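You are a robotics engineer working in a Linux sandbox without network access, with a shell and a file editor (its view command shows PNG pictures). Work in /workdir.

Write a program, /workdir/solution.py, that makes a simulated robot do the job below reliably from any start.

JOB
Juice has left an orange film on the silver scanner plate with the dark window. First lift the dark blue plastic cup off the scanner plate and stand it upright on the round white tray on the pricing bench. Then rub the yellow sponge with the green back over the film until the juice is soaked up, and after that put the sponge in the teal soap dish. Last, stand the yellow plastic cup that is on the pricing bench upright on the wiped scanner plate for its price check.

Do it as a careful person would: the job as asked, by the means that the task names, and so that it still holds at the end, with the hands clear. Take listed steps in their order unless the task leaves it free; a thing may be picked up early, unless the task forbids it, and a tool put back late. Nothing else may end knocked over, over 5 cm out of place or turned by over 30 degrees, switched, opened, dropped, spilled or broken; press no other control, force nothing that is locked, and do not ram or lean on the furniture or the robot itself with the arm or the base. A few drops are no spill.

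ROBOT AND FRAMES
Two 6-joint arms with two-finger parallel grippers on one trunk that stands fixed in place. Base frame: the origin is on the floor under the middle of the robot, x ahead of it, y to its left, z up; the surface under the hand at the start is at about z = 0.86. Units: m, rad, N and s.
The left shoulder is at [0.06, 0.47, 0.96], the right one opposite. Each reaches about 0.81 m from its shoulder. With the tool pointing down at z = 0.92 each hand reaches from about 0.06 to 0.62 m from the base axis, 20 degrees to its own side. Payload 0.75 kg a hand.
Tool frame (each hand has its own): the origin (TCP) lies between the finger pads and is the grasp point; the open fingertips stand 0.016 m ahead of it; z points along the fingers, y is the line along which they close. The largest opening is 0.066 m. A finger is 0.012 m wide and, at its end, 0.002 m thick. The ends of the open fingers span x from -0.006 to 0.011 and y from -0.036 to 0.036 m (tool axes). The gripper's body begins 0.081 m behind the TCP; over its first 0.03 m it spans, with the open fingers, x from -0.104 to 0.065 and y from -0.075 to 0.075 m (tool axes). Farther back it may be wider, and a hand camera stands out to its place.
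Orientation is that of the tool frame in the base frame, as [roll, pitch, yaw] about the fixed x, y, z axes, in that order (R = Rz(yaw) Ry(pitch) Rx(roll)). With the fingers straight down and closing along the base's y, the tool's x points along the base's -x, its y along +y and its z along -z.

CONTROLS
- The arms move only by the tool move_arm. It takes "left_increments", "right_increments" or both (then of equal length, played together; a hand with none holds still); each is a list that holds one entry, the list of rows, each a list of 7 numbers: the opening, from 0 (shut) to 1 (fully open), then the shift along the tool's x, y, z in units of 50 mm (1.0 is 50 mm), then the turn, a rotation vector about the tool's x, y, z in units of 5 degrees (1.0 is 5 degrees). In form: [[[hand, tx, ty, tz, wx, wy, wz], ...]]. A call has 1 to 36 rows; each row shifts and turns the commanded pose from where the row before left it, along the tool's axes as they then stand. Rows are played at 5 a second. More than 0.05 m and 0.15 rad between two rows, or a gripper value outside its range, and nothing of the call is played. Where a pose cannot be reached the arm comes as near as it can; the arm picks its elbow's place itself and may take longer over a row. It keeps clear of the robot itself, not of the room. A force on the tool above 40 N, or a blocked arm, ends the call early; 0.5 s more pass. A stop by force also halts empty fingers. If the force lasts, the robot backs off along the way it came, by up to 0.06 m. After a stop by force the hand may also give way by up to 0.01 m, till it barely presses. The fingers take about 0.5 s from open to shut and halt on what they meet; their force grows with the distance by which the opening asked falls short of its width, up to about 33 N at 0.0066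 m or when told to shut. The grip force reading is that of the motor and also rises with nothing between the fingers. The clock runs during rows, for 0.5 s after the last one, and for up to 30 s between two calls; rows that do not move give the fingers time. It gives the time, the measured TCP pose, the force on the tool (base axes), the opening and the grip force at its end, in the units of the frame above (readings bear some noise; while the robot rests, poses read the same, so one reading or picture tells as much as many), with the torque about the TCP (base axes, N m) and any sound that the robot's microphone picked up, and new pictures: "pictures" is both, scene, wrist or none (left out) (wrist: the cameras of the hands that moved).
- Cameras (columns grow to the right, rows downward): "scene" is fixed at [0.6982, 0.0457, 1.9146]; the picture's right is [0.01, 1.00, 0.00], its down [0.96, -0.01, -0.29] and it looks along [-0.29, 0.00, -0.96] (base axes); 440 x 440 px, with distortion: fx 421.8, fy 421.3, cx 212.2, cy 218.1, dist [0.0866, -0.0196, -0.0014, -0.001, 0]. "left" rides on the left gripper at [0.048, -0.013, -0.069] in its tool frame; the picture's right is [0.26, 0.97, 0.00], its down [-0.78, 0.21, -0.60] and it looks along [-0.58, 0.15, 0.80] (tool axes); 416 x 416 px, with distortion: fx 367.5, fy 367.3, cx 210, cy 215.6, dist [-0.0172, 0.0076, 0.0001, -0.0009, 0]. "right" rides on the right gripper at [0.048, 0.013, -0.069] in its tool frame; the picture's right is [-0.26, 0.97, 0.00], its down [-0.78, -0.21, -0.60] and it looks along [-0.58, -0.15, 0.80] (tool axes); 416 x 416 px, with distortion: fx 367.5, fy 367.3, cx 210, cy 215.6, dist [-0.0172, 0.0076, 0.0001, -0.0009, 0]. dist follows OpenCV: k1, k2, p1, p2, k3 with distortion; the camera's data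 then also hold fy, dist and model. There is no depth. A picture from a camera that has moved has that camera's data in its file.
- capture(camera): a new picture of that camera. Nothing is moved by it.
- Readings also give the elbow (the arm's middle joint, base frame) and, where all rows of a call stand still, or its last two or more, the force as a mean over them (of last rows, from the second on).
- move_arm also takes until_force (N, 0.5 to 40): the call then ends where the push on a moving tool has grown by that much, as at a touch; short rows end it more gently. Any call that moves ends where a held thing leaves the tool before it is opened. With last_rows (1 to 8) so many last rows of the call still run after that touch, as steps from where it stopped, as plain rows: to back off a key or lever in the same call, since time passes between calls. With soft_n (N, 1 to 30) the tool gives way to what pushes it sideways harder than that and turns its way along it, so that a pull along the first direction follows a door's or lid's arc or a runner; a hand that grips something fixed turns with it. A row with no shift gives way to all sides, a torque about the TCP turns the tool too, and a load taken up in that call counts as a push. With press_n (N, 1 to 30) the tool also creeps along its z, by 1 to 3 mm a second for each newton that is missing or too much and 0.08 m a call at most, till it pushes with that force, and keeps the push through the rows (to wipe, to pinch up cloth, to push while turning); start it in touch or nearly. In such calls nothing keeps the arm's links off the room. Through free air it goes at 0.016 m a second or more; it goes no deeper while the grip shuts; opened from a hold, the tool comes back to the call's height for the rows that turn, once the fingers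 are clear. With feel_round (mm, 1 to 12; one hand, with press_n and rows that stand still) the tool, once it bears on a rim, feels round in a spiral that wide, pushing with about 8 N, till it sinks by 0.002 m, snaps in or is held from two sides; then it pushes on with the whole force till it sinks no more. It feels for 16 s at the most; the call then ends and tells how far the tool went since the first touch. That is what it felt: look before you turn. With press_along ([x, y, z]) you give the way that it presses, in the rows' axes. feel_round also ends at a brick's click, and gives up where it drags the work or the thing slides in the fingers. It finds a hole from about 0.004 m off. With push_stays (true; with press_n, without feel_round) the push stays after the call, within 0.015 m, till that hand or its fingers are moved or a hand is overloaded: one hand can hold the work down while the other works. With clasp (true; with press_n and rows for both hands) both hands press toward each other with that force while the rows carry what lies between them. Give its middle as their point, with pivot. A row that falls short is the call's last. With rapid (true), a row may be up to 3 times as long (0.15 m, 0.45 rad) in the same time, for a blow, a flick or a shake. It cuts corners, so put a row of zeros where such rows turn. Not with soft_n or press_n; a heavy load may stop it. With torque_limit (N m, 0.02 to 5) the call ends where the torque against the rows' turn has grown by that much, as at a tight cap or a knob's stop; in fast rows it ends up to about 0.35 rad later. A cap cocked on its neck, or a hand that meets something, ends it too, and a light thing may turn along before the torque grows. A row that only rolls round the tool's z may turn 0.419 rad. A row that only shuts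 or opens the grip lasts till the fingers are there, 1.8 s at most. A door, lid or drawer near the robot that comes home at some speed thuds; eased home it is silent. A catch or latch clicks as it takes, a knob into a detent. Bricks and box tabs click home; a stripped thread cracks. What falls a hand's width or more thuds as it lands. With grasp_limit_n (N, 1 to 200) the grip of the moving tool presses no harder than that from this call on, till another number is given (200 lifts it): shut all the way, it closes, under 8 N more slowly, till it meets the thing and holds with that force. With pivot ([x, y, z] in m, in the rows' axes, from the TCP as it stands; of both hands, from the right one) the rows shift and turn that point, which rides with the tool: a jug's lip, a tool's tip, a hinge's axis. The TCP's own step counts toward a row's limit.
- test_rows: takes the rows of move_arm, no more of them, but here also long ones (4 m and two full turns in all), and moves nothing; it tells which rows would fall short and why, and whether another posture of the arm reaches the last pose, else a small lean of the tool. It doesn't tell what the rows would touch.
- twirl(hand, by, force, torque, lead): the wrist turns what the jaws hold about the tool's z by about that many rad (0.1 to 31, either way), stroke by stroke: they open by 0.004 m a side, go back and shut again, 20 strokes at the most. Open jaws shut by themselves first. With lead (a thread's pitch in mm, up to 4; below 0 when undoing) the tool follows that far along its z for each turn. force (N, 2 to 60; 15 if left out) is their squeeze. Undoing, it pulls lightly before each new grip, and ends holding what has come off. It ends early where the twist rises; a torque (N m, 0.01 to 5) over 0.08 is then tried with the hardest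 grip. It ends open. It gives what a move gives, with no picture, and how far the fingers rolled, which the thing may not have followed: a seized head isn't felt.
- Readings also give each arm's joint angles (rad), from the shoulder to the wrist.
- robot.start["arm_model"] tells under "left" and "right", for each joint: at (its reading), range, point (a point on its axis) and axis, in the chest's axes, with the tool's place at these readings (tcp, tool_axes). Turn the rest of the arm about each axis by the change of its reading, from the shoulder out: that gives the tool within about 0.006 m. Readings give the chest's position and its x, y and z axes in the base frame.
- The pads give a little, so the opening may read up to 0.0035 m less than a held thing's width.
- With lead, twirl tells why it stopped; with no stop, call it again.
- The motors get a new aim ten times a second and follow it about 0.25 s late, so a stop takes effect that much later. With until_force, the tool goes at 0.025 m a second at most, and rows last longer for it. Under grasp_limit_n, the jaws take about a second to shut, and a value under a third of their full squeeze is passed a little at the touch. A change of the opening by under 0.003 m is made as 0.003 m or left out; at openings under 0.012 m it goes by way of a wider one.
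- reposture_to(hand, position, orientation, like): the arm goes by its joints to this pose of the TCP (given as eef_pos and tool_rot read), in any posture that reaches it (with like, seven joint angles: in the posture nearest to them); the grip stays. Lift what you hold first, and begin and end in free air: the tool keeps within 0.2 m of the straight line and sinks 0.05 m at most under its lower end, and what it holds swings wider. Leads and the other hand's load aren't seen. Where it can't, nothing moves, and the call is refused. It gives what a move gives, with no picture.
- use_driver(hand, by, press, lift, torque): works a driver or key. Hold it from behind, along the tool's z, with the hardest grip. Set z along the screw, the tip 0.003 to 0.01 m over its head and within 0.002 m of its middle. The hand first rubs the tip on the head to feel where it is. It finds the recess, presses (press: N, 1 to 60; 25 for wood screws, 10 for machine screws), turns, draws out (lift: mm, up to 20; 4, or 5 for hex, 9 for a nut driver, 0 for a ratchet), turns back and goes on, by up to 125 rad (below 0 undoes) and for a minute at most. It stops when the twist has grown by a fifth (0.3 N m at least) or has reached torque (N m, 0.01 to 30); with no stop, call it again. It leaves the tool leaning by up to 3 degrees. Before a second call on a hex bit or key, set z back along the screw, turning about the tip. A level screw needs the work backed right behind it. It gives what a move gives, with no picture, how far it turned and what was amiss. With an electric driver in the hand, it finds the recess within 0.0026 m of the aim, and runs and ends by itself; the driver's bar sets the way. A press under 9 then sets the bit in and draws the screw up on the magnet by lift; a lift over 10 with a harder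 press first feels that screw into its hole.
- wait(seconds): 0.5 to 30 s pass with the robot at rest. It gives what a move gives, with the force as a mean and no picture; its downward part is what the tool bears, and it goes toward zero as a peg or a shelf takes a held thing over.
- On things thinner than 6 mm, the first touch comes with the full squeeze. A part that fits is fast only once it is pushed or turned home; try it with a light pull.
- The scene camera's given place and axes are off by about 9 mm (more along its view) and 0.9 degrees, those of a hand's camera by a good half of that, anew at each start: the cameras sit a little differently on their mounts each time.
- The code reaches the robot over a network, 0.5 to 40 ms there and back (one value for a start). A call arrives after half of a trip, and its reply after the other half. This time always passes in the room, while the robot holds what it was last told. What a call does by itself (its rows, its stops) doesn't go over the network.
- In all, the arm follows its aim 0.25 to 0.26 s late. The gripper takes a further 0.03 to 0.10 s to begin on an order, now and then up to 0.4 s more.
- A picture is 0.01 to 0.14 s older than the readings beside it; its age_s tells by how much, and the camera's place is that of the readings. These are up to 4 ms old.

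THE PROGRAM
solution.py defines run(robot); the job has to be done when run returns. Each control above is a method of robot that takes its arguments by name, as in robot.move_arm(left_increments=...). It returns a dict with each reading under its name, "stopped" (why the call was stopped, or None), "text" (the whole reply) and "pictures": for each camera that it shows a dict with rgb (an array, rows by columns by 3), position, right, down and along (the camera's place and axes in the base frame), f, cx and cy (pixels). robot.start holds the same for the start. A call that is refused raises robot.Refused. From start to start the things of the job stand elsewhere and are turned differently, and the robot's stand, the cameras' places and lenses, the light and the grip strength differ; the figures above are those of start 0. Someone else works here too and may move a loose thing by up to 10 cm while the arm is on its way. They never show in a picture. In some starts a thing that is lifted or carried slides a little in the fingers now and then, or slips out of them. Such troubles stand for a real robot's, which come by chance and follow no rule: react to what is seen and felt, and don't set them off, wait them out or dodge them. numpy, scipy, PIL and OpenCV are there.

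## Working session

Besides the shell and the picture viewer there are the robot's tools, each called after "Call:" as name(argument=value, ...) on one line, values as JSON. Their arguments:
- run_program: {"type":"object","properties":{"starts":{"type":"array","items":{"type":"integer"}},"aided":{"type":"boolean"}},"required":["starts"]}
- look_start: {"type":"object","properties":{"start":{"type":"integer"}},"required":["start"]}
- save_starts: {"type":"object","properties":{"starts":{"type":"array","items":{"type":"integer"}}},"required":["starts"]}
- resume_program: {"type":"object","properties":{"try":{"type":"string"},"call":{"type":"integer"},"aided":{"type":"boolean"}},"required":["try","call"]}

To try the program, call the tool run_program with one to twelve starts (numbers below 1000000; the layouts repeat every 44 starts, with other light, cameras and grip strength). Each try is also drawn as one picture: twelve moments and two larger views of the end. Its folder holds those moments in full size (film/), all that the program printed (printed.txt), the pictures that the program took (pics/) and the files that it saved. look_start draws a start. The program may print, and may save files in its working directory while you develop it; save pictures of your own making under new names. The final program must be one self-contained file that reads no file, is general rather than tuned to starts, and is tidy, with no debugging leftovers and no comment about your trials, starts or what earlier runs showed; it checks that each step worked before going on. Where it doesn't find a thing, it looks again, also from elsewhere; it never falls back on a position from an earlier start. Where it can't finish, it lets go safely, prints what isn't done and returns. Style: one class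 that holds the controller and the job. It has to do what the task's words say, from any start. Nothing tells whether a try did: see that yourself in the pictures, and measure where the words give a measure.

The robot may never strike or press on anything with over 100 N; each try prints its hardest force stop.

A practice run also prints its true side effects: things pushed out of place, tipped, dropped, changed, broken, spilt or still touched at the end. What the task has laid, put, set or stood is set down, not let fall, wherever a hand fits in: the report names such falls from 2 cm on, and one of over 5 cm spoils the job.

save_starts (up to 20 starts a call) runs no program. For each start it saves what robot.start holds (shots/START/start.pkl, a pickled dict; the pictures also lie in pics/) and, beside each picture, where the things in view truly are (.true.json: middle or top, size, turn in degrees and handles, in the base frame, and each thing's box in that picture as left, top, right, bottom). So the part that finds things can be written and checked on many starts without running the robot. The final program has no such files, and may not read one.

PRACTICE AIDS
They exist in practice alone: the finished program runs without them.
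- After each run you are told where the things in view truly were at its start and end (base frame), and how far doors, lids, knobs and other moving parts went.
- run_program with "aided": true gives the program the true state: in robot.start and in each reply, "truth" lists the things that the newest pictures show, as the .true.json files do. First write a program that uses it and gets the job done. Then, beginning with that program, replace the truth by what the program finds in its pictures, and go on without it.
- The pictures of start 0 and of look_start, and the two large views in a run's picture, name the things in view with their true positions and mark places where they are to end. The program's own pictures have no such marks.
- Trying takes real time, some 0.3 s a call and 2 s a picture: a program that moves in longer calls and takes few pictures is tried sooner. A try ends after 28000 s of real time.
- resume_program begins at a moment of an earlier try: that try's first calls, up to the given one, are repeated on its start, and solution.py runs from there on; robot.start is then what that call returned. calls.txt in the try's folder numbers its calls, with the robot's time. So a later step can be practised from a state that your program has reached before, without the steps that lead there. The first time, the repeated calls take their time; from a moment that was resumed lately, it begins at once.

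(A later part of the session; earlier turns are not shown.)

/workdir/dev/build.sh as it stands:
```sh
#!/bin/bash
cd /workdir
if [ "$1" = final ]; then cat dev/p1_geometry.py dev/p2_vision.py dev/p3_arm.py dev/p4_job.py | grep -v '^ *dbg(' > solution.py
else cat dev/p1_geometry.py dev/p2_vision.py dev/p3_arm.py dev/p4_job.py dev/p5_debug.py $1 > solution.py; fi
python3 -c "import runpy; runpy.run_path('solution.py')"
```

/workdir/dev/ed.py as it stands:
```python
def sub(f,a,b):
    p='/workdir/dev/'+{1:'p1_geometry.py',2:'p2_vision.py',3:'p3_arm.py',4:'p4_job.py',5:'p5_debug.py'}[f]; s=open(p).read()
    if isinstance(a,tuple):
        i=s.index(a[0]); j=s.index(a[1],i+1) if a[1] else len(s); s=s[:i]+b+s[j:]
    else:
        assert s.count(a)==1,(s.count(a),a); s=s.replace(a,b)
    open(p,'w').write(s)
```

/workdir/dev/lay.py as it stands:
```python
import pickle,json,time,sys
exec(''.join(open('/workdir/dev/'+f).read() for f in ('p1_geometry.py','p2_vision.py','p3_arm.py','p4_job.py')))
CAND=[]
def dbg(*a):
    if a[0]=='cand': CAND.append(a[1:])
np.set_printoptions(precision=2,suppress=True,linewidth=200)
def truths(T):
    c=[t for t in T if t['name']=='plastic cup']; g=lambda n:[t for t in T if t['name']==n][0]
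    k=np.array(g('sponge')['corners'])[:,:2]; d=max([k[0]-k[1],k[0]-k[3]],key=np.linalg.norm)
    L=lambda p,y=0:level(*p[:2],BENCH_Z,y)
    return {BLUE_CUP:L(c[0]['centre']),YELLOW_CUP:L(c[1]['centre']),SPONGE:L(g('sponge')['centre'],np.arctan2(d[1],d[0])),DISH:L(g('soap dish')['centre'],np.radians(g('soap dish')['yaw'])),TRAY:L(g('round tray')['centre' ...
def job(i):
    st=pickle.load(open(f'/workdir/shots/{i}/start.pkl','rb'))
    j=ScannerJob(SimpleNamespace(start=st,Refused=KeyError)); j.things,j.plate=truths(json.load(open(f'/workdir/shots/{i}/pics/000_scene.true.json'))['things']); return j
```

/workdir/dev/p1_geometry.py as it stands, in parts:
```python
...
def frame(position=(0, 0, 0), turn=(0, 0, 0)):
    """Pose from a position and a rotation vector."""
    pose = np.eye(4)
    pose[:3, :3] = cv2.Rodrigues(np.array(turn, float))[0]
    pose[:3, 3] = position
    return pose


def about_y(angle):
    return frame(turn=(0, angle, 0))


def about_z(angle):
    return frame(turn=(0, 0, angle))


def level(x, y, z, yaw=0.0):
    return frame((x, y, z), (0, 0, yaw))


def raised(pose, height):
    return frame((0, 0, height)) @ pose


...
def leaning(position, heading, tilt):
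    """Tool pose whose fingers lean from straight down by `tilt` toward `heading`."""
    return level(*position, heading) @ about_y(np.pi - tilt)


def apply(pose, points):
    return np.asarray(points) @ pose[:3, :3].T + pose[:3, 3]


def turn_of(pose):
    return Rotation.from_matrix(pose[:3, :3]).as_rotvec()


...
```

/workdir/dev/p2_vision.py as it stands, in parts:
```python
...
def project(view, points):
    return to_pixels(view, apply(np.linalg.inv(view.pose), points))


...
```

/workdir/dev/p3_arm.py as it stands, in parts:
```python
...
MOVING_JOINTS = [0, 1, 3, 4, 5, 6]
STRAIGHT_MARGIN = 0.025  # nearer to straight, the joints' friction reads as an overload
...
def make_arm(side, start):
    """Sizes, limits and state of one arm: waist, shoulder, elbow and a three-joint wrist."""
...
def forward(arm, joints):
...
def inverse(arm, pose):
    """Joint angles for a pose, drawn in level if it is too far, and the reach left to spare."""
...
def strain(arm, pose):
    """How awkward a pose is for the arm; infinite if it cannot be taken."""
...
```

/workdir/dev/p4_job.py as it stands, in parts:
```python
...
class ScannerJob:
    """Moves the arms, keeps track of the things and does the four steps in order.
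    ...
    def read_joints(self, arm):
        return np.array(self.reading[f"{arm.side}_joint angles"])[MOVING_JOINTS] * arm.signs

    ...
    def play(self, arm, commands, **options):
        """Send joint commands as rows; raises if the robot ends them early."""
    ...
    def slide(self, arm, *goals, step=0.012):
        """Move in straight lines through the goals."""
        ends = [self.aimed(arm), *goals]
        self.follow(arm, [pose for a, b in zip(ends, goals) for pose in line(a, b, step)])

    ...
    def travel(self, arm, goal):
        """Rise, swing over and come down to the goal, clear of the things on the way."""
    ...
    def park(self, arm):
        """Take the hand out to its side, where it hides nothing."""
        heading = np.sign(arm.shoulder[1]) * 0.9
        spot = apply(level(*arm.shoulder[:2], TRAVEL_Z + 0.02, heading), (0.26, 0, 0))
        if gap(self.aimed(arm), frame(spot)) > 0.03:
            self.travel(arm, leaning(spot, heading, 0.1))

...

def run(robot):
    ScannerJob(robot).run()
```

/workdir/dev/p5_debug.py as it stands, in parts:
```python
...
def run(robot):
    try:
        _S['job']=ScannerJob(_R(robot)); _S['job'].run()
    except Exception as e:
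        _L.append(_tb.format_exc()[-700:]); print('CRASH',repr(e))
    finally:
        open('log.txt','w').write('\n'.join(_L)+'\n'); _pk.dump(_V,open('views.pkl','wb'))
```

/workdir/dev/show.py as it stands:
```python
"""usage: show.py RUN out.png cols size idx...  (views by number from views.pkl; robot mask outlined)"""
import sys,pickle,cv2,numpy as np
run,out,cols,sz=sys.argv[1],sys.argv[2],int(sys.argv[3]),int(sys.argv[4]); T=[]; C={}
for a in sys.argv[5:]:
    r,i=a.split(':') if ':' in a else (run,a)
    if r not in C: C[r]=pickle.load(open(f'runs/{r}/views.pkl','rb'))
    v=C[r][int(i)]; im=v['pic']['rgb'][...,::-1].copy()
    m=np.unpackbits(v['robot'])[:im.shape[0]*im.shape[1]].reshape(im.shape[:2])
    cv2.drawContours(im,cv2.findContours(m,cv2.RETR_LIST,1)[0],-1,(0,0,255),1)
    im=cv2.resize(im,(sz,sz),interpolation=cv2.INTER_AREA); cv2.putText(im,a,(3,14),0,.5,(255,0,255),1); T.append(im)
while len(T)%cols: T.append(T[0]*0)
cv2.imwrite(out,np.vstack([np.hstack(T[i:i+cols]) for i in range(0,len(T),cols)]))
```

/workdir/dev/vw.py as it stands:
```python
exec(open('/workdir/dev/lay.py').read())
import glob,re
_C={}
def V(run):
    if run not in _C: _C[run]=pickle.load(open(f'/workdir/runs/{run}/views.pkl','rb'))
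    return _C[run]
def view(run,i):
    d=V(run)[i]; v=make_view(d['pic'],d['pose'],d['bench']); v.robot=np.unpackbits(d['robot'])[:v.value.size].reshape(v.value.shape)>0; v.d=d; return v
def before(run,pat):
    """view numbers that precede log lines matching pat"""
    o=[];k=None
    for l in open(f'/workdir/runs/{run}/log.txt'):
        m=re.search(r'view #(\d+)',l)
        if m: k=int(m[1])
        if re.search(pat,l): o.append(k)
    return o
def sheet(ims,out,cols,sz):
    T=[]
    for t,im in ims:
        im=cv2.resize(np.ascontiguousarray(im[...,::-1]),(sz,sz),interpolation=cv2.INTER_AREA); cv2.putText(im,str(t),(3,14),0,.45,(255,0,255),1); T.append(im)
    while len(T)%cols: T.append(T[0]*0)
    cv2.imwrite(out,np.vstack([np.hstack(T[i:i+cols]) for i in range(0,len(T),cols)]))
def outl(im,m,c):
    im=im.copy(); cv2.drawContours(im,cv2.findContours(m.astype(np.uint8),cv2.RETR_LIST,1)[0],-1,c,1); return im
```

Call:
run_program(starts=[1,3,5,6], aided=true)

```text
start 1: the program ran to its end; ended at 259 s after 107 calls; force stops 0; side effects: none; picture: runs/008_start1/film.png
truly, at the start (base frame, m): plastic cup middle [0.555, -0.016, 0.912], turned -91.0 degrees; round tray middle [0.325, -0.292, 0.876], turned 17.0 degrees; sponge middle [0.321, 0.027, 0.876]; soap dish middle [0.41, 0.239, 0.872], turned -98.0 degrees; plastic cup middle [0.547, 0.273, 0.91], turned 56.0 degrees; scanner plate top [0.66, 0.05, 0.862], turned -90.0 degrees
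truly, at the end (base frame, m): plastic cup middle [0.335, -0.284, 0.913], turned -95.0 degrees; round tray middle [0.325, -0.292, 0.876], turned 17.0 degrees; sponge middle [0.41, 0.238, 0.891]; soap dish middle [0.41, 0.239, 0.872], turned -98.0 degrees; plastic cup middle [0.547, 0.273, 0.91], turned 56.0 degrees; scanner plate top [0.66, 0.05, 0.862], turned -90.0 degrees; promotion sticker middle [0.537, -0.515, 0.861], turned -94.0 degrees; backing card middle [0.54, -0.48, 0.86], turned -94.0 degrees; tea towel middle [0.593, -0.8, 0.863], its own corners [[0.473, -0.963, 0.861], [0.478, -0.961, 0.863], [0.477, -0.955, 0.864], [0.477, -0.95, 0.866]], 27% lying open; promotion sticker middle [0.542, -0.445, 0.861], turned -94.0 degrees
truly, parts that move: print key slides from 0 (shut) to 3 (open) mm: -0 at the start, -0 to -0 on the way, -0 at the end; printer lid turns from 0 (shut) to 95 (open) degrees: -0 at the start, -0 to -0 on the way, -0 at the end; clear key slides from 0 (shut) to 3 (open) mm: -0 at the start, -0 to -0 on the way, -0 at the end; price checker switch turns from -12 (shut) to 12 (open) degrees: 12 at the start, 12 to 12 on the way, 12 at the end; barcode scanner trigger turns from 0 (shut) to 12 (open) degrees: -0 at the start, -0 to -0 on the way, -0 at the end
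Not done: the sponge is not in the soap dish; the yellow cup is not on the plate

start 3: the program ran to its end; ended at 266 s after 110 calls; force stops 0; side effects: none; picture: runs/008_start3/film.png
truly, at the start (base frame, m): plastic cup middle [0.571, 0.148, 0.912], turned 116.0 degrees; round tray middle [0.311, -0.167, 0.876], turned 89.0 degrees; sponge middle [0.287, 0.113, 0.876]; soap dish middle [0.409, 0.353, 0.872], turned 54.0 degrees; plastic cup middle [0.579, 0.462, 0.91], turned 96.0 degrees; scanner plate top [0.66, 0.2, 0.862], turned -90.0 degrees; promotion sticker middle [0.538, -0.365, 0.861], turned -94.0 degrees; backing card middle [0.54, -0.33, 0.86], turned -94.0 degrees; promotion sticker middle [0.542, -0.295, 0.861], turned -94.0 degrees; tea towel middle [0.593, -0.65, 0.863], its own corners [[0.473, -0.813, 0.861], [0.478, -0.811, 0.863], [0.477, -0.804, 0.864], [0.478, -0.8, 0.866]], 27% lying open; delivery docket middle [0.7, -0.33, 0.86], turned -86.0 degrees
truly, at the end (base frame, m): plastic cup middle [0.313, -0.161, 0.913], turned 110.0 degrees; round tray middle [0.311, -0.168, 0.876], turned 89.0 degrees; sponge middle [0.41, 0.354, 0.891]; soap dish middle [0.408, 0.353, 0.872], turned 54.0 degrees; plastic cup middle [0.579, 0.462, 0.91], turned 96.0 degrees; scanner plate top [0.66, 0.2, 0.862], turned -90.0 degrees; tea towel middle [0.593, -0.65, 0.863], its own corners [[0.473, -0.813, 0.861], [0.478, -0.811, 0.863], [0.477, -0.804, 0.864], [0.478, -0.8, 0.866]], 27% lying open
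truly, parts that move: barcode scanner trigger turns from 0 (shut) to 12 (open) degrees: -0 at the start, -0 to -0 on the way, -0 at the end; price checker switch turns from -12 (shut) to 12 (open) degrees: 12 at the start, 12 to 12 on the way, 12 at the end; clear key slides from 0 (shut) to 3 (open) mm: -0 at the start, -0 to -0 on the way, -0 at the end; print key slides from 0 (shut) to 3 (open) mm: -0 at the start, -0 to -0 on the way, -0 at the end; printer lid turns from 0 (shut) to 95 (open) degrees: -0 at the start, -0 to -0 on the way, -0 at the end
Not done: the sponge is not in the soap dish; the yellow cup is not on the plate

start 5: the program ran to its end; ended at 365 s after 148 calls; force stops 0; side effects: none; picture: runs/008_start5/film.png
truly, at the start (base frame, m): plastic cup middle [0.563, 0.085, 0.912], turned -81.0 degrees; round tray middle [0.321, -0.227, 0.876], turned -10.0 degrees; sponge middle [0.46, 0.197, 0.876]; soap dish middle [0.473, 0.399, 0.872], turned -168.0 degrees; plastic cup middle [0.714, 0.304, 0.91], turned -1.0 degrees; scanner plate top [0.66, 0.15, 0.862], turned -90.0 degrees; promotion sticker middle [0.542, -0.345, 0.861], turned -94.0 degrees
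truly, at the end (base frame, m): plastic cup middle [0.315, -0.192, 0.913], turned -79.0 degrees; round tray middle [0.321, -0.227, 0.876], turned -10.0 degrees; sponge middle [0.476, 0.404, 0.892]; soap dish middle [0.473, 0.399, 0.872], turned -168.0 degrees; plastic cup middle [0.714, 0.304, 0.91], turned -1.0 degrees; scanner plate top [0.66, 0.15, 0.862], turned -90.0 degrees; tea towel middle [0.593, -0.7, 0.863], its own corners [[0.473, -0.863, 0.861], [0.478, -0.861, 0.863], [0.477, -0.854, 0.864], [0.478, -0.85, 0.866]], 27% lying open
truly, parts that move: price checker switch turns from -12 (shut) to 12 (open) degrees: 12 at the start, 12 to 12 on the way, 12 at the end; print key slides from 0 (shut) to 3 (open) mm: -0 at the start, -0 to -0 on the way, -0 at the end; printer lid turns from 0 (shut) to 95 (open) degrees: -0 at the start, -0 to -0 on the way, -0 at the end; barcode scanner trigger turns from 0 (shut) to 12 (open) degrees: -0 at the start, -0 to -0 on the way, -0 at the end; clear key slides from 0 (shut) to 3 (open) mm: -0 at the start, -0 to -0 on the way, -0 at the end
Not done: the sponge is not in the soap dish; the yellow cup is not on the plate

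start 6: the program ran to its end; ended at 219 s after 85 calls; force stops 0; side effects: none; picture: runs/008_start6/film.png
truly, at the start (base frame, m): plastic cup middle [0.577, -0.113, 0.912], turned 67.0 degrees; round tray middle [0.393, -0.357, 0.876], turned 91.0 degrees; sponge middle [0.366, -0.021, 0.876]; soap dish middle [0.484, 0.028, 0.873], turned -89.0 degrees; plastic cup middle [0.532, 0.213, 0.91], turned 99.0 degrees; scanner plate top [0.66, -0.05, 0.862], turned -90.0 degrees; promotion sticker middle [0.538, -0.615, 0.861], turned -94.0 degrees; backing card middle [0.54, -0.58, 0.86], turned -94.0 degrees; promotion sticker middle [0.542, -0.545, 0.861], turned -94.0 degrees; tea towel middle [0.593, -0.9, 0.863], its own corners [[0.473, -1.063, 0.861], [0.478, -1.061, 0.863], [0.477, -1.054, 0.864], [0.478, -1.05, 0.866]], 27% lying open
truly, at the end (base frame, m): plastic cup middle [0.418, -0.359, 0.913], turned 29.0 degrees; round tray middle [0.393, -0.357, 0.876], turned 91.0 degrees; sponge middle [0.371, -0.042, 0.893]; soap dish middle [0.484, 0.028, 0.873], turned -89.0 degrees; plastic cup middle [0.532, 0.213, 0.91], turned 99.0 degrees; scanner plate top [0.66, -0.05, 0.862], turned -90.0 degrees; promotion sticker middle [0.538, -0.615, 0.861], turned -94.0 degrees; backing card middle [0.54, -0.58, 0.86], turned -94.0 degrees; promotion sticker middle [0.542, -0.545, 0.861], turned -94.0 degrees
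truly, parts that move: print key slides from 0 (shut) to 3 (open) mm: -0 at the start, -0 to -0 on the way, -0 at the end; printer lid turns from 0 (shut) to 95 (open) degrees: -0 at the start, -0 to -0 on the way, -0 at the end; clear key slides from 0 (shut) to 3 (open) mm: -0 at the start, -0 to -0 on the way, -0 at the end; price checker switch turns from -12 (shut) to 12 (open) degrees: 12 at the start, 12 to 12 on the way, 12 at the end; barcode scanner trigger turns from 0 (shut) to 12 (open) degrees: -0 at the start, -0 to -0 on the way, -0 at the end
Not done: the juice is not wiped up; the sponge is not in the soap dish; the yellow cup is not on the plate
```

```bash
cd /workdir; for s in 1 3 5 6; do echo "== $s"; grep -E 'shut|TROUBLE|TEXT|film|DONE|open . 0.0| sp\(' runs/008_start$s/log.txt | grep -v survey | tail -n +1 | grep -v 'view #0'| cut -c1-100 | head -24; grep ' find s' runs/008_start$s/log.txt | tail -2; done; python3 dev/show.py 008_start1 /tmp/a5.png 4 350 -2 -3 008_start3:-2 008_start3:-3  008_start6:-2 008_start6:-3 008_start6:-4 007_start0:48
```

```text
== 1
shut 8
43 125s open r 0.0 (574 -44 950 y22) e[0.9 -2.8 -1.8] r0.5 F[-3 -2 4] w7.3/18
64 165s film [0 775] [[-0.089, -0.017, 0.0] [-0.035, 0.055, 0.0]]
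73 181s view #25 left sp(316 31 876 top892)
74 184s open l 0.0 (313 32 890 y-127) e[0.9 1.4 0.5] r0.5 F[2 -1 5] w47.2/4
76 185s view #26 left sp(315 32 902 top920)
78 193s view #27 left sp(579 45 898 top916)
81 197s view #28 left sp(623 102 901 top920)
83 204s view #29 scene sp(306 121 920 top938)
87 215s view #30 right sp(304 122 919 top938)
90 220s view #31 right sp(304 122 920 top939)
90 220s film [0 0 0] 0
93 231s view #32 left sp(304 122 921 top940)
96 241s view #33 left sp(409 239 924 top942)
99 243s view #35 left sp(410 237 886 top903)
103 248s view #36 left sp(410 238 891 top912)
107 259s TROUBLE the soap dish was not found
107 259s find soap dish [0.07 0.51 0.51] (405 238 860 y82)
107 259s find sponge [0.16 0.53 0.15 0.21 0.21 0.22 0.4 0.89 0.05 0.05 0.05] (398 240 860 y82)
== 3
shut 8
44 117s open l 0.0 (593 169 951 y-33) e[0.0 -1.0 -2.6] r0.2 F[-1 0 7] w6.7/17
66 166s film [324 891] [[-0.091, -0.021, 0.0] [-0.031, 0.059, 0.0]]
75 183s view #26 left sp(287 120 876 top892)
76 186s open l 0.0 (285 120 886 y6) e[1.5 0.8 -2.4] r0.6 F[-3 3 4] w48.5/5
78 187s view #27 left sp(286 123 901 top918)
81 198s view #28 left sp(587 185 900 top918)
84 202s view #29 left sp(617 256 899 top917)
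86 209s view #30 scene sp(300 241 919 top936)
90 220s view #31 right sp(299 241 919 top936)
93 226s view #32 right sp(298 241 919 top936)
93 226s film [0 0 0] 0
96 238s view #33 left sp(298 241 920 top937)
98 245s view #34 left sp(408 355 926 top943)
102 249s view #36 left sp(410 355 885 top903)
106 254s view #37 left sp(410 354 891 top912) so(408 353 872 t0)
110 266s TROUBLE the soap dish was not found
110 266s find soap dish [0.36 0.36 0.06] (407 354 860 y52)
110 266s find sponge [0.93 0.24 0.23 0.24 0.2 0.2 0.21 0.06 0.06 0.05] (404 360 860 y54)
== 5
shut 8
46 128s open l 0.0 (555 50 960 y-18) e[-0.7 -1.3 -1.8] r0.3 F[-3 5 4] w7.6/18
47 130s TEXT stopped in row 5 (left hand): the held thing left the tool; the commanded pose is now t
47 130s TROUBLE left arm: stopped in row 5 (left hand): the held thing left the tool; the commanded 
62 165s open l 0.0 (609 59 954 y-40) e[0.6 3.2 0.3] r0.3 F[-9 7 1] w11.2/15
85 214s film [8 785] [[-0.089, -0.017, 0.0] [-0.033, 0.055, 0.0]]
94 230s view #31 left sp(453 200 876 top892)
95 233s open l 0.0 (456 204 890 y-116) e[-1.5 0.8 0.9] r0.3 F[-4 2 4] w47.9/4
97 235s view #32 left sp(454 201 903 top921)
100 244s view #33 left sp(590 139 905 top922)
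103 248s view #34 left sp(626 201 905 top923)
105 255s view #35 scene sp(304 283 921 top938)
109 266s view #36 right sp(302 284 920 top938)
112 272s view #37 right sp(302 284 921 top938)
112 272s film [0 4 0] [[0.019, 0.053, 0.0] [0.021, 0.055, 0.0]]
115 284s view #38 left sp(301 284 921 top939)
117 291s view #39 left sp(661 209 904 top921)
120 297s view #40 left sp(660 211 904 top922)
122 305s view #41 scene sp(304 283 920 top938)
126 316s view #42 right sp(302 284 920 top938)
129 321s film [0 0 0] 0
132 333s view #44 left sp(302 284 921 top938)
134 339s view #45 left sp(479 401 927 top945)
135 339s view #46 scene sp(479 401 927 top946)
148 365s find soap dish [0.55 0.54 0.16] (473 397 860 y12)
148 365s find sponge [0.21 0.22 0.21 0.9 0.05 0.04 0.06] (469 403 860 y15)
== 6
shut 10
34 109s TROUBLE the blue cup is no longer where it was
48 142s open r 0.0 (594 -51 956 y55) e[0.2 0.2 -1.5] r0.3 F[8 5 7] w6.7/21
67 180s film [972 1187] [[-0.093, -0.019, 0.0] [-0.009, 0.061, 0.0]]
81 201s view #26 right sp(371 -42 893 top925)
81 201s TROUBLE a finger has not come down beside the sponge
85 218s TROUBLE the sponge was not found
85 218s find soap dish [0.41 0.95] (484 29 860 y91)
85 218s find sponge [0.22 0.23 0.22 0.05 0.11 0.1 0.58 0.19 0.19] (526 -774 860 y-90)
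```

View /tmp/a5.png

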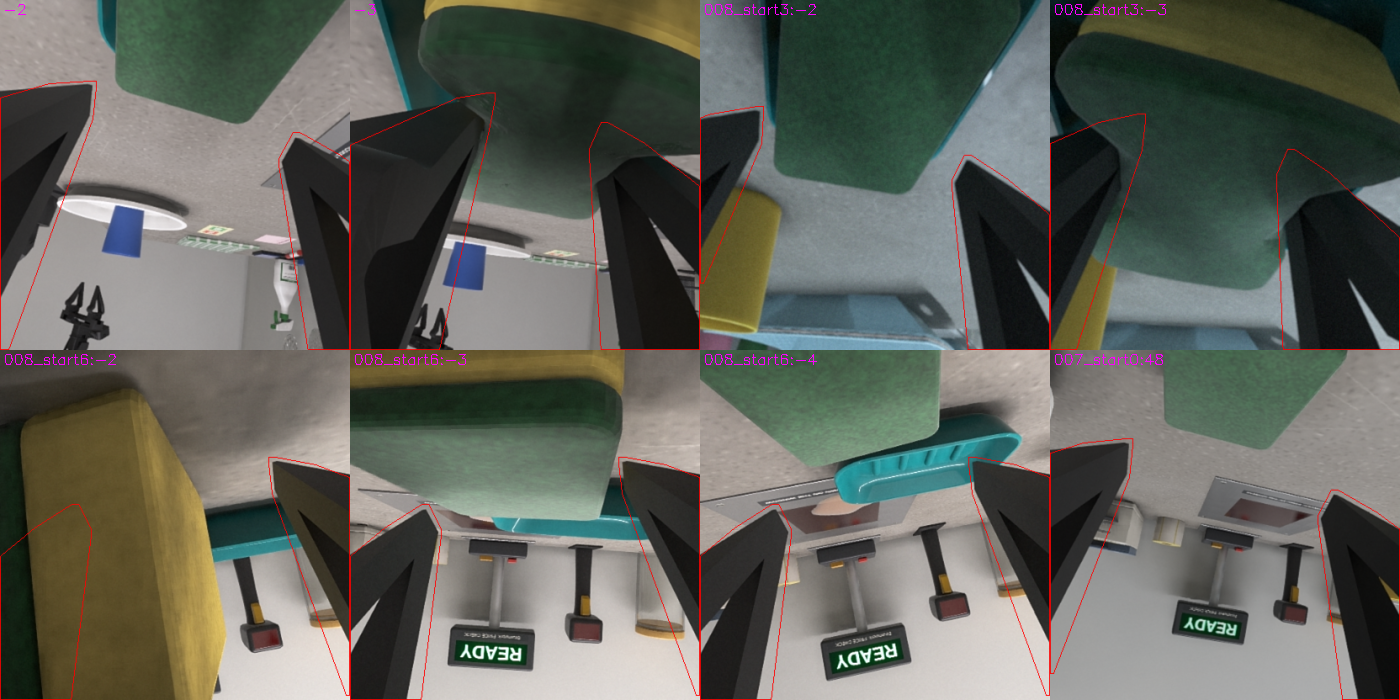

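```bash
cd /workdir; awk '$1>=71 && $1<=81' runs/008_start6/log.txt | cut -c1-100; awk '$1>=45 && $1<=49 || $1>=59 && $1<=66' runs/008_start5/log.txt | cut -c1-100; ls runs/008_start1/film; python3 - <<'E'
exec(open('dev/vw.py').read())
ims=[]
for r in('008_start1','008_start3','008_start5','008_start6'):
    v=view(r,-1); T=[t for t in v.d['truth'] if t['name']=='sponge'][0]; print(T['corners'],T['top_z'])
    x,y=project(v,np.array(T['centre'])).astype(int); ims.append((r,cv2.resize(v.d['pic']['rgb'][y-40:y+40,x-40:x+40],(300,300),interpolation=cv2.INTER_CUBIC)))
sheet(ims,'/tmp/a6.png',4,300)
E
```

```text
71 190s settle r 0 (364 -18 926 y13) e[1.1 0.4 -8.4] r1.1 F[0 -2 -7] w66.0/0
72 191s settle r 0 (364 -17 940 y12) e[1.1 1.1 5.4] r0.9 F[8 16 -3] w66.0/0
73 191s view #24 right 
73 191s find sponge [0.99] (367 -18 860 y12)
74 194s follow r 11 (363 -9 906 y12) e[0.0 -1.2 -3.4] r0.4 F[1 4 6] w66.0/0
75 194s view #25 right 
75 194s look 0
76 198s follow r 15 (370 -30 883 y12) e[2.3 -4.4 -6.2] r0.9 F[-1 3 4] w66.0/0
77 198s settle r 0 (365 -28 883 y13) e[-1.4 -0.9 -6.8] r0.8 F[-1 -6 -5] w66.0/0
78 199s settle r 0 (366 -23 895 y12) e[-0.1 3.5 5.6] r0.8 F[2 0 -7] w66.0/0
79 200s settle r 0 (366 -23 895 y12) e[0.2 3.1 5.9] r0.8 F[2 6 1] w66.0/0
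80 201s settle r 0 (367 -30 885 y12) e[-0.6 -4.1 -4.1] r0.8 F[0 2 5] w66.0/0
81 201s view #26 right sp(371 -42 893 top925)
81 201s TROUBLE a finger has not come down beside the sponge
45 126s view #14 left 
45 126s look 0
46 128s open l 0.0 (555 50 960 y-18) e[-0.7 -1.3 -1.8] r0.3 F[-3 5 4] w7.6/18
47 130s TEXT stopped in row 5 (left hand): the held thing left the tool; the commanded pose is now t
47 130s TROUBLE left arm: stopped in row 5 (left hand): the held thing left the tool; the commanded 
48 130s view #15 left pl(575 45 912 t4)
48 130s holds 0.413 (559 81 894 y-17)
49 131s open l 0.5 (555 49 993 y-18) e[-0.1 -0.1 -0.2] r0.4 F[-1 1 -1] w33.1/0
59 162s follow l 6 (605 56 959 y-40) e[-0.5 -2.0 6.1] r0.6 F[2 -2 6] w33.1/0
60 163s settle l 0 (607 58 954 y-40) e[0.0 0.8 0.7] r0.3 F[-8 6 3] w33.1/0
61 163s view #19 left 
61 163s look 0
62 165s open l 0.0 (609 59 954 y-40) e[0.6 3.2 0.3] r0.3 F[-9 7 1] w11.2/15
63 167s follow l 3 (607 56 979 y-40) e[0.8 -0.4 -4.7] r0.4 F[2 1 -9] w7.9/22
64 167s view #20 left pl(584 35 939 t6)
64 167s holds 0.965 (581 37 882 y-40)
66 176s follow l 37 (337 -164 1009 y-49) e[-0.5 1.2 1.5] r0.8 F[-4 10 1] w6.8/19
00_0s.png
01_25s.png
02_45s.png
03_71s.png
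04_99s.png
05_114s.png
06_135s.png
07_152s.png
08_184s.png
09_215s.png
10_241s.png
11_259s.png
[[0.444, 0.28, 0.902], [0.385, 0.286, 0.898], [0.375, 0.197, 0.895], [0.435, 0.189, 0.884]] 0.912
[[0.463, 0.371, 0.885], [0.416, 0.408, 0.88], [0.358, 0.338, 0.897], [0.404, 0.3, 0.901]] 0.912
[[0.526, 0.384, 0.902], [0.513, 0.446, 0.888], [0.426, 0.425, 0.882], [0.439, 0.363, 0.896]] 0.915
[[0.42, -0.047, 0.911], [0.413, -0.017, 0.874], [0.323, -0.038, 0.873], [0.329, -0.068, 0.912]] 0.925
```

View /tmp/a6.png

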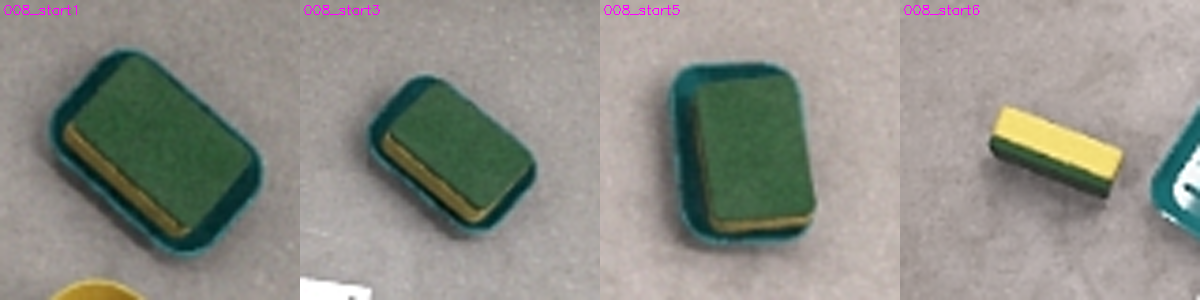

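```bash
cd /workdir; cat > /tmp/fr.py <<'E'
exec(open('dev/vw.py').read())
np.set_printoptions(precision=1)
def grav(arm,q):
    """lever arms (m) of hand, wrist, elbow about each joint"""
    def pts(q):
        T=forward(arm,q); up=level(*arm.shoulder,q[0])@about_y(q[1]+arm.crook)
        return np.array([apply(T,(0.01,0,-.12))[2],apply(T,(0,0,-.2))[2],apply(up,(0,0,arm.lengths[0]))[2]])
    return np.array([(pts(q)-pts(q+1e-5*np.eye(6)[i]))/1e-5 for i in range(6)])
D=[]
for f in sorted(glob.glob('runs/004_*/log.pkl')):
    L=pickle.load(open(f,'rb')); st=L[0][1]
    arms={s:make_arm(s,st) for s in('left','right')}; last={}
    for tag,r,c in L[1:]:
        h=c[0]; arm=arms[h]; q=np.array(r[h+'_joint angles'])[MOVING_JOINTS]*arm.signs
        P=np.eye(4);P[:3,3],P[:3,:3]=c[1]; STRAIGHT_MARGIN=0.0001; qc=inverse(arm,P)[0]
        dq=q-last.get(h,q); last[h]=q
        if r['stopped'] or 'out of reach' in r['text']: last[h+'x']=1
        if h+'x' in last: continue
        D.append((f[14:-8]+h[0],q,dq,q-qc,grav(arm,q)@[1,.5,1]))
K=np.array([d[0] for d in D]); Q,DQ,E,G=(np.array([d[i] for d in D]) for i in(1,2,3,4))
for j in range(6):
    m=np.abs(DQ[:,j])>.03; s=np.sign(DQ[:,j]); X=np.c_[np.ones(len(s)),G[:,j],s,s*np.abs(G[:,j])]
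    c=np.linalg.lstsq(X[m],E[m,j]*1e3,rcond=1e-6)[0]; print(j,'all',c,'rms %.1f'%np.std(X[m]@c-E[m,j]*1e3),'g %.2f..%.2f'%(G[m,j].min(),G[m,j].max()))
    o=''
    for k in sorted(set(K)):
        n=m&(K==k)
        if n.sum()<5: continue
        R=E[n,j]*1e3-X[n]@c; Y=X[n][:,[0,2]]; cc=np.linalg.lstsq(Y,R,rcond=None)[0]; o+=' %s[%.0f %.0f|%.1f]'%(k,*cc,np.std(R-Y@cc))
    print('  ',o)
E
python3 /tmp/fr.py; grep -n "def jmove" -A14 dev/geo.py
```

```text
0 all [ 2.7 -0.  -0.2  0. ] rms 7.0 g -0.00..0.00
    14l[2 -0|5.7] 14r[4 -3|6.1] 1l[2 -0|5.1] 1r[-13 3|6.5] 23l[1 -1|5.1] 23r[-9 4|3.2] 3l[-2 -1|3.9] 3r[2 -2|3.1]
1 all [-10.7  28.2 -14.8  -5.9] rms 4.6 g 0.26..1.09
    14l[-3 2|3.5] 14r[5 3|6.6] 1l[1 -1|3.8] 1r[1 1|4.7] 23l[-2 -0|4.5] 23r[-0 -2|3.1] 3l[2 -0|2.8] 3r[2 0|1.9]
2 all [  7.4 -11.6  14.2 -47.2] rms 7.2 g 0.40..0.48
    14l[3 -0|6.5] 14r[5 -2|11.6] 1l[-1 -1|6.9] 1r[-2 2|5.4] 23l[-0 1|6.1] 23r[-5 1|3.9] 3l[-1 -0|6.9] 3r[-3 2|1.5]
3 all [  -6.8 -288.3    0.  -262.5] rms 9.3 g -0.03..0.03
    14l[-2 -0|6.7] 14r[-9 -2|6.1] 1l[-5 0|9.9] 1r[16 5|5.2] 23l[-1 0|5.8] 23r[8 1|5.3] 3l[4 0|5.5] 3r[-6 -7|5.4]
4 all [ 0.7 86.5 -4.7 31.8] rms 4.8 g -0.01..0.05
    14l[-2 1|5.4] 14r[-0 0|8.6] 1l[0 0|3.8] 1r[1 1|3.0] 23l[-2 -1|3.8] 23r[2 -2|2.5] 3l[2 -1|4.1] 3r[2 1|2.6]
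5 all [    4.    962.4    -0.1 -1119. ] rms 8.7 g -0.00..0.00
    14l[3 -1|7.2] 14r[1 -6|4.4] 1l[2 -0|9.1] 1r[-12 6|8.3] 23l[1 -1|6.8] 23r[-7 5|5.3] 3l[-2 -1|5.7] 3r[-1 -6|3.6]
```

```bash
cd /workdir; python3 - <<'E'
exec(open('dev/ed.py').read())
sub(5,"def run(robot):",'''_P=[]; _play=ScannerJob.play
def _logplay(s,arm,commands,**k):
    q=s.read_joints(arm); ok=False
    try: _play(s,arm,commands,**k); ok=True
    finally: _P.append((_S['n'],arm.side,np.array(commands),q,s.read_joints(arm),ok,arm.load and arm.load.name))
ScannerJob.play=_logplay
def run(robot):''')
sub(5,"_pk.dump(_V,open('views.pkl','wb'))","_pk.dump(_V,open('views.pkl','wb')); _pk.dump(_P,open('moves.pkl','wb'))")
E
cat > dev/x2.py <<'E'
def _go(s):
    rng=np.random.default_rng(int(abs(s.reading['left_eef_pos'][0])*1e4))
    for arm in s.arms: s.park(arm)
    for arm in s.arms:
        k=0
        while k<5:
            b=-np.sign(arm.shoulder[1])*rng.uniform(.1,1.1); r=rng.uniform(.33,.68); hd=b+rng.uniform(-1.4,1.4)
            P=leaning(apply(level(*arm.shoulder[:2],1.02,b),(r,0,0)),hd,rng.uniform(.3,.85))
            if strain(arm,raised(P,.035))>1.5: continue
            k+=1; s.travel(arm,raised(P,.03))
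            for d in ((0,0,0),(0,0,.008),(0,0,-.004),(0,.008,-.004),(0,-.004,-.004),(.008,-.004,-.004),(0,0,.03)):
                s.slide(arm,frame(apply(about_z(hd),d))@P,step=.007)
            for i in range(4):
                s.play(arm,[arm.command+rng.normal(0,1,6)*(.006,.02,.012,.01,.01,.01)]*2)
        s.park(arm)
ScannerJob.run=_go
E
dev/build.sh dev/x2.py
```

```text
(no output)
```

Call:
run_program(starts=[1,6,14], aided=true)

```text
start 1: the program ran to its end; ended at 235 s after 129 calls; force stops 0; side effects: none; picture: runs/009_start1/film.png
truly, at the start (base frame, m): plastic cup middle [0.555, -0.016, 0.912], turned -91.0 degrees; round tray middle [0.325, -0.292, 0.876], turned 17.0 degrees; sponge middle [0.321, 0.027, 0.876]; soap dish middle [0.41, 0.239, 0.872], turned -98.0 degrees; plastic cup middle [0.547, 0.273, 0.91], turned 56.0 degrees; scanner plate top [0.66, 0.05, 0.862], turned -90.0 degrees
truly, at the end (base frame, m): plastic cup middle [0.555, -0.016, 0.912], turned -91.0 degrees; round tray middle [0.325, -0.292, 0.876], turned 17.0 degrees; sponge middle [0.321, 0.027, 0.876]; soap dish middle [0.41, 0.239, 0.872], turned -98.0 degrees; plastic cup middle [0.547, 0.273, 0.91], turned 56.0 degrees; scanner plate top [0.66, 0.05, 0.862], turned -90.0 degrees; promotion sticker middle [0.537, -0.515, 0.861], turned -94.0 degrees; backing card middle [0.54, -0.48, 0.86], turned -94.0 degrees; tea towel middle [0.593, -0.8, 0.863], its own corners [[0.473, -0.963, 0.861], [0.478, -0.961, 0.863], [0.477, -0.955, 0.864], [0.477, -0.95, 0.866]], 27% lying open; promotion sticker middle [0.542, -0.445, 0.861], turned -94.0 degrees
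truly, parts that move: clear key slides from 0 (shut) to 3 (open) mm: -0 at the start, -0 to -0 on the way, -0 at the end; print key slides from 0 (shut) to 3 (open) mm: -0 at the start, -0 to -0 on the way, -0 at the end; printer lid turns from 0 (shut) to 95 (open) degrees: -0 at the start, -0 to -0 on the way, -0 at the end

start 6: the program ran to its end; ended at 231 s after 129 calls; force stops 0; side effects: none; picture: runs/009_start6/film.png
truly, at the start (base frame, m): plastic cup middle [0.577, -0.113, 0.912], turned 67.0 degrees; round tray middle [0.393, -0.357, 0.876], turned 91.0 degrees; sponge middle [0.366, -0.021, 0.876]; soap dish middle [0.484, 0.028, 0.873], turned -89.0 degrees; plastic cup middle [0.532, 0.213, 0.91], turned 99.0 degrees; scanner plate top [0.66, -0.05, 0.862], turned -90.0 degrees; promotion sticker middle [0.538, -0.615, 0.861], turned -94.0 degrees; backing card middle [0.54, -0.58, 0.86], turned -94.0 degrees; promotion sticker middle [0.542, -0.545, 0.861], turned -94.0 degrees; tea towel middle [0.593, -0.9, 0.863], its own corners [[0.473, -1.063, 0.861], [0.478, -1.061, 0.863], [0.477, -1.054, 0.864], [0.478, -1.05, 0.866]], 27% lying open
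truly, at the end (base frame, m): plastic cup middle [0.577, -0.113, 0.912], turned 67.0 degrees; round tray middle [0.393, -0.357, 0.876], turned 91.0 degrees; sponge middle [0.366, -0.021, 0.876]; soap dish middle [0.484, 0.028, 0.873], turned -89.0 degrees; plastic cup middle [0.532, 0.213, 0.91], turned 99.0 degrees; scanner plate top [0.66, -0.05, 0.862], turned -90.0 degrees; promotion sticker middle [0.538, -0.615, 0.861], turned -94.0 degrees; backing card middle [0.54, -0.58, 0.86], turned -94.0 degrees; promotion sticker middle [0.542, -0.545, 0.861], turned -94.0 degrees
truly, parts that move: print key slides from 0 (shut) to 3 (open) mm: -0 at the start, -0 to -0 on the way, -0 at the end; clear key slides from 0 (shut) to 3 (open) mm: -0 at the start, -0 to -0 on the way, -0 at the end; price checker switch turns from -12 (shut) to 12 (open) degrees: 12 at the start, 12 to 12 on the way, 12 at the end; printer lid turns from 0 (shut) to 95 (open) degrees: -0 at the start, -0 to -0 on the way, -0 at the end

start 14: the program ran to its end; ended at 214 s after 128 calls; force stops 0; side effects: none; picture: runs/009_start14/film.png
truly, at the start (base frame, m): plastic cup middle [0.56, -0.01, 0.912], turned -90.0 degrees; round tray middle [0.437, -0.228, 0.876], turned 13.0 degrees; sponge middle [0.272, 0.12, 0.876]; soap dish middle [0.394, 0.353, 0.872], turned -124.0 degrees; plastic cup middle [0.532, 0.289, 0.91], turned 169.0 degrees; scanner plate top [0.66, 0.05, 0.862], turned -90.0 degrees; promotion sticker middle [0.537, -0.515, 0.861], turned -94.0 degrees; backing card middle [0.54, -0.48, 0.86], turned -94.0 degrees; tea towel middle [0.593, -0.8, 0.863], its own corners [[0.473, -0.963, 0.861], [0.478, -0.961, 0.863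], [0.477, -0.955, 0.864], [0.477, -0.95, 0.866]], 27% lying open; promotion sticker middle [0.542, -0.445, 0.861], turned -94.0 degrees; delivery docket middle [0.7, -0.48, 0.86], turned -86.0 degrees
truly, at the end (base frame, m): plastic cup middle [0.56, -0.01, 0.912], turned -90.0 degrees; round tray middle [0.437, -0.228, 0.876], turned 13.0 degrees; sponge middle [0.272, 0.12, 0.876]; soap dish middle [0.394, 0.353, 0.872], turned -124.0 degrees; plastic cup middle [0.532, 0.289, 0.91], turned 169.0 degrees; scanner plate top [0.66, 0.05, 0.862], turned -90.0 degrees; promotion sticker middle [0.537, -0.515, 0.861], turned -94.0 degrees; backing card middle [0.54, -0.48, 0.86], turned -94.0 degrees; tea towel middle [0.593, -0.8, 0.863], its own corners [[0.473, -0.963, 0.861], [0.478, -0.961, 0.863], [0.477, -0.955, 0.864], [0.477, -0.95, 0.866]], 27% lying open; promotion sticker middle [0.542, -0.445, 0.861], turned -94.0 degrees
truly, parts that move: price checker switch turns from -12 (shut) to 12 (open) degrees: 12 at the start, 12 to 12 on the way, 12 at the end; clear key slides from 0 (shut) to 3 (open) mm: -0 at the start, -0 to -0 on the way, -0 at the end; print key slides from 0 (shut) to 3 (open) mm: -0 at the start, -0 to -0 on the way, -0 at the end; printer lid turns from 0 (shut) to 95 (open) degrees: -0 at the start, -0 to -0 on the way, -0 at the end
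```

```bash
cd /workdir; cat > /tmp/fr.py <<'E'
exec(open('dev/vw.py').read())
np.set_printoptions(precision=1)
def grav(arm,q):
    def pts(q):
        T=forward(arm,q); up=level(*arm.shoulder,q[0])@about_y(q[1]+arm.crook)
        return np.array([apply(T,(0.01,0,-.12))[2],apply(T,(0,0,-.2))[2],apply(up,(0,0,arm.lengths[0]))[2]])
    return np.array([(pts(q)-pts(q+1e-5*np.eye(6)[i]))/1e-5 for i in range(6)])@[1,.5,1]
A=job(0).arms
M=pickle.load(open('runs/009_start6/moves.pkl','rb')); last=None
for n,side,C,q0,q1,ok,ld in [m for m in M if m[1]=='right'][:26]:
    print(n,'g%.2f'%grav(A[1],q1)[1],' | '.join('%5.0f %5.0f %4.0f'%(np.clip((C[-1][j]-(C[0][j] if last is None else last[j]))*1e3,-999,999),np.clip((q1[j]-q0[j])*1e3,-999,999),(q1[j]-C[-1][j])*1e3) for j in (0,1,2,3,4))); last=C[-1]
for s in (1,6,14):
  M=pickle.load(open(f'runs/009_start{s}/moves.pkl','rb'))
  for arm in A:
    ms=[m for m in M if m[1]==arm.side]; G=[np.array([grav(arm,c) for c in m[2][-12:]]) for m in ms]; o=''
    for j in range(6):
        def err(p):
            r=[]
            for m,g in zip(ms,G):
                q=m[3][j] if len(m[2])<=12 else m[2][-13][j]
                for c,gg in zip(m[2][-12:,j],g[:,j]-(0,.7,.44,0,0,0)[j]):
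                    b=p[0]+p[2]*gg; f=abs(p[1]+p[3]*gg); q=min(max(q,c+(b-f)/1e3),c+(b+f)/1e3)
                r.append((q-m[4][j])*1e3)
            return np.r_[r,p[2:]/30]
        r=least_squares(err,[0,5,0,0]); o+=' [%.0f %.0f'%tuple(r.x[:2])+(' %.0f %.0f'%tuple(r.x[2:]) if j==1 else '')+'|%.1f]'%np.std(r.fun[:-2])
    print(s,arm.side[0],o)
E
python3 /tmp/fr.py
```

```text
3 g0.29   -64   -61    4 |  -441  -441    8 |   421   419   -1 |    -3     0   -0 |  -122  -124   -0
68 g0.64   999   999    4 |   464   466   -3 |  -325  -316   12 |   500   476  -25 |   -14   -22  -11
69 g0.64    -5     0    9 |    15    18    0 |    97    78   -7 |     6     5  -26 |   -95   -84   -0
70 g0.64     0     0    9 |   -33    -5   29 |   -35   -17   11 |    -2     0  -24 |    32    19  -13
71 g0.64    -0     0    9 |     8     0   21 |    45    33   -1 |     3     4  -23 |   -43   -35   -5
72 g0.62     0     0    8 |   -25   -16   30 |    32    30   -3 |     1     0  -24 |     3    -2  -10
73 g0.65    -0     0    9 |    66    35   -1 |   -63   -48   11 |    -1     0  -23 |     9     6  -13
74 g0.65    26    21    3 |   -28     0   27 |    -1    -3    9 |     1     0  -24 |   -19    -7   -1
75 g0.63   -26   -21    9 |   -30   -32   25 |   -76   -68   17 |   -16    -9  -17 |   113    99  -15
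76 g0.64   -12    -9   12 |    15     0   10 |    -5    -9   13 |    -3    -5  -19 |    -5     2   -7
77 g0.63     4     0    8 |   -33   -12   31 |    14     0   -1 |    -3    -5  -21 |     4     2  -10
78 g0.63    -2    -2    8 |    10     0   21 |   -14    -2   11 |    -2    -2  -22 |   -14    -7   -3
79 g0.63    12     7    4 |    -9    -2   28 |    -5    -3   12 |     4     3  -22 |    -8    -9   -4
80 g0.95   112   110    2 |   433   409    4 |  -444  -443   13 |   -87   -92  -27 |  -590  -587   -1
81 g0.95    -5     0    7 |    10    10    4 |    99    82   -3 |    43    36  -34 |   -86   -82    3
82 g0.95    -0     0    7 |   -43     0   47 |   -35   -27    5 |   -18   -10  -26 |    31    30    2
83 g0.95     0     0    7 |     6    -1   40 |    45    39   -2 |    23    17  -32 |   -42   -40    4
84 g0.94    20    12   -1 |   -12    -9   44 |    20    23    1 |   -16    -7  -23 |   -13   -18   -0
85 g0.96   -28   -22    5 |    58    21    6 |   -45   -39    7 |    20    18  -25 |    29    32    3
86 g0.97    12     8    0 |    27    26    5 |   -44   -42    9 |   -21   -25  -29 |    12     9   -1
87 g0.95     0     2    2 |   -85   -44   46 |   -40   -43    6 |   -31   -29  -27 |    78    76   -3
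88 g0.95    10    12    4 |    13     0   32 |    -9    -9    7 |     5     0  -32 |     3     4   -2
89 g0.95    15    18    6 |   -20    -1   52 |     2    -4    0 |    -2    -4  -34 |     1     9    6
90 g0.95     4     0    3 |     9    -2   40 |     4     2   -2 |    24    26  -32 |    10     1   -3
91 g0.95    -5     0    7 |    13     0   27 |    18    19   -1 |    -6     0  -26 |     1     0   -5
92 g0.86   413   407    1 |  -154  -136   45 |   220   224    4 |  -946  -937  -17 |   -37   -36   -3
1 l  [4 2|3.4] [8 19 25 6|5.1] [5 7|4.8] [-8 6|8.6] [3 3|3.8] [4 3|6.7]
1 r  [-6 3|4.6] [6 18 12 7|3.9] [2 7|3.6] [11 4|7.2] [5 4|3.1] [-7 2|6.6]
6 l  [9 2|4.0] [10 19 -0 7|2.9] [5 9|4.0] [-13 5|4.9] [1 4|4.5] [9 5|6.4]
6 r  [5 2|1.7] [18 16 43 26|4.4] [6 8|3.1] [-22 3|5.3] [-3 5|4.5] [10 3|3.6]
14 l  [5 2|3.4] [8 16 29 4|4.0] [5 8|4.9] [-8 2|3.7] [1 4|4.3] [5 2|5.2]
14 r  [7 2|3.7] [17 18 27 19|4.3] [-2 6|5.0] [-21 6|7.1] [1 4|5.7] [10 3|8.0]
```

```bash
cd /workdir; cat > /tmp/fr2.py <<'E'
exec(open('/tmp/fr.py').read().split("M=pickle")[0])
STRAIGHT_MARGIN=.001
for s in (1,6,14):
  M=pickle.load(open(f'runs/009_start{s}/moves.pkl','rb')); J=job(s)
  for arm in J.arms:
    ms=[m for m in M if m[1]==arm.side]; G=[np.array([grav(arm,c) for c in m[2][-10:]])-(0,.7,.44,0,0,0) for m in ms]; P=[[forward(arm,c) for c in m[2][-10:]] for m in ms]
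    P0=forward(arm,arm.command)
    def err(p):
        D=frame(P0[:3,3]+p[:3]/1e3,p[3:6]/1e3)@frame(-P0[:3,3]); r=[]
        for m,g,ps in zip(ms,G,P):
            q=m[3] if len(m[2])<=10 else m[2][-11]
            for pp,gg in zip(ps,g):
                c=inverse(arm,D@pp)[0]; b=np.array([0,p[12]+p[15]*gg[1],p[13],p[17]*gg[3],p[14]+p[17]*gg[4],0]); f=np.abs(p[6:12]+np.eye(6)[1]*p[16]*gg[1]); q=np.clip(q,c+(b-f)/1e3,c+(b+f)/1e3)
            r.append((q-m[4])*1e3)
        return np.r_[np.ravel(r),p[:6]/10]
    r=least_squares(err,[0]*6+[2,18,7,3,4,3,8,4,1,10,10,0],diff_step=1e-3,max_nfev=12)
    print(s,arm.side[0],'D',r.x[:6],'f',r.x[6:12],'b',r.x[12:],'rms',r.fun[:-6].reshape(-1,6).std(axis=0)); print('     to straight',turn_of(about_y(np.pi)@np.linalg.inv(P0))*1e3, J.reading[arm.side+'_tool_rot'],(P0[:3,3]-J.reading[arm.side+'_eef_pos'])*1e3, turn_of(frame(turn=Rotation.from_euler('xyz',J.reading[arm.side+'_tool_rot']).as_rotvec())@np.linalg.inv(P0))*1e3)
E
python3 /tmp/fr2.py
```

```text
1 l D [ -0.5   1.4   7.4 -16.2 -11.   -0.8] f [ 2.7 17.8  7.   4.   3.3  3.1] b [ 21.4   5.1  -1.8  24.9  18.7 120. ] rms [1.9 2.6 4.5 3.8 3.5 5. ]
     to straight [-11.3  -5.6   1.5] [3.129, -0.005, 3.141] [ 0.2 -0.1 -0.2] [ 1.3 -0.6  0.9]
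1 r D [ -0.4  -0.7  10.6  18.1 -15.2   0.3] f [ 3.  17.3  8.2  2.6  3.6  2.5] b [ 21.1  10.6  -1.1  24.5  16.2 121.2] rms [1.8 3.  2.9 3.  2.9 3.9]
     to straight [ 9.9 -6.9 -2.9] [-3.131, -0.005, -3.14] [ 0.  -0.1 -0.3] [-0.7 -1.9 -1.3]
6 l D [ -0.1   1.9   8.6 -18.4 -13.5   1.2] f [ 2.5 18.3  9.3  2.7  3.4  3.4] b [ 20.7   6.5  -0.6  21.8  16.3 155.2] rms [1.  1.9 3.5 2.6 3.2 3.5]
     to straight [-10.8  -6.5   1.7] [3.131, -0.005, 3.142] [-0.3 -0.2 -0.2] [-0.2 -1.5  2. ]
6 r D [ -0.1   0.5   6.5 -13.3 -13.6  -1.7] f [ 3.  15.2  6.5  2.5  3.5  3.2] b [ 19.7   9.5  -3.   22.1  20.9 143.2] rms [1.3 4.7 2.8 2.7 3.  3.3]
     to straight [-26.3 -24.8   0.9] [3.115, -0.025, 3.14] [-0.2 -0.1 -0.2] [ 0.3  0.2 -1. ]
14 l D [ -0.4   0.8   8.6 -15.8 -13.5   0.9] f [ 2.8 15.9  7.1  1.7  3.3  2. ] b [ 22.6   6.9  -3.3  33.5  13.2 259.8] rms [1.5 2.9 4.8 2.3 4.2 3.3]
     to straight [-9.5 -8.5  1.6] [3.133, -0.007, 3.14] [-0.2  0.2 -0.2] [-0.9 -1.5 -0. ]
14 r D [  1.3   0.4   7.5 -10.1 -19.7   0.3] f [ 1.6 17.1  7.2  2.2  2.7  2.3] b [ 19.5   8.7   0.7  26.4  14.1 128.2] rms [2.  2.5 3.8 3.2 3.3 4.3]
     to straight [-17.8 -30.2  -0.1] [3.124, -0.03, -3.141] [-0.2  0.2 -0.1] [-0.3 -0.2  0.2]
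```

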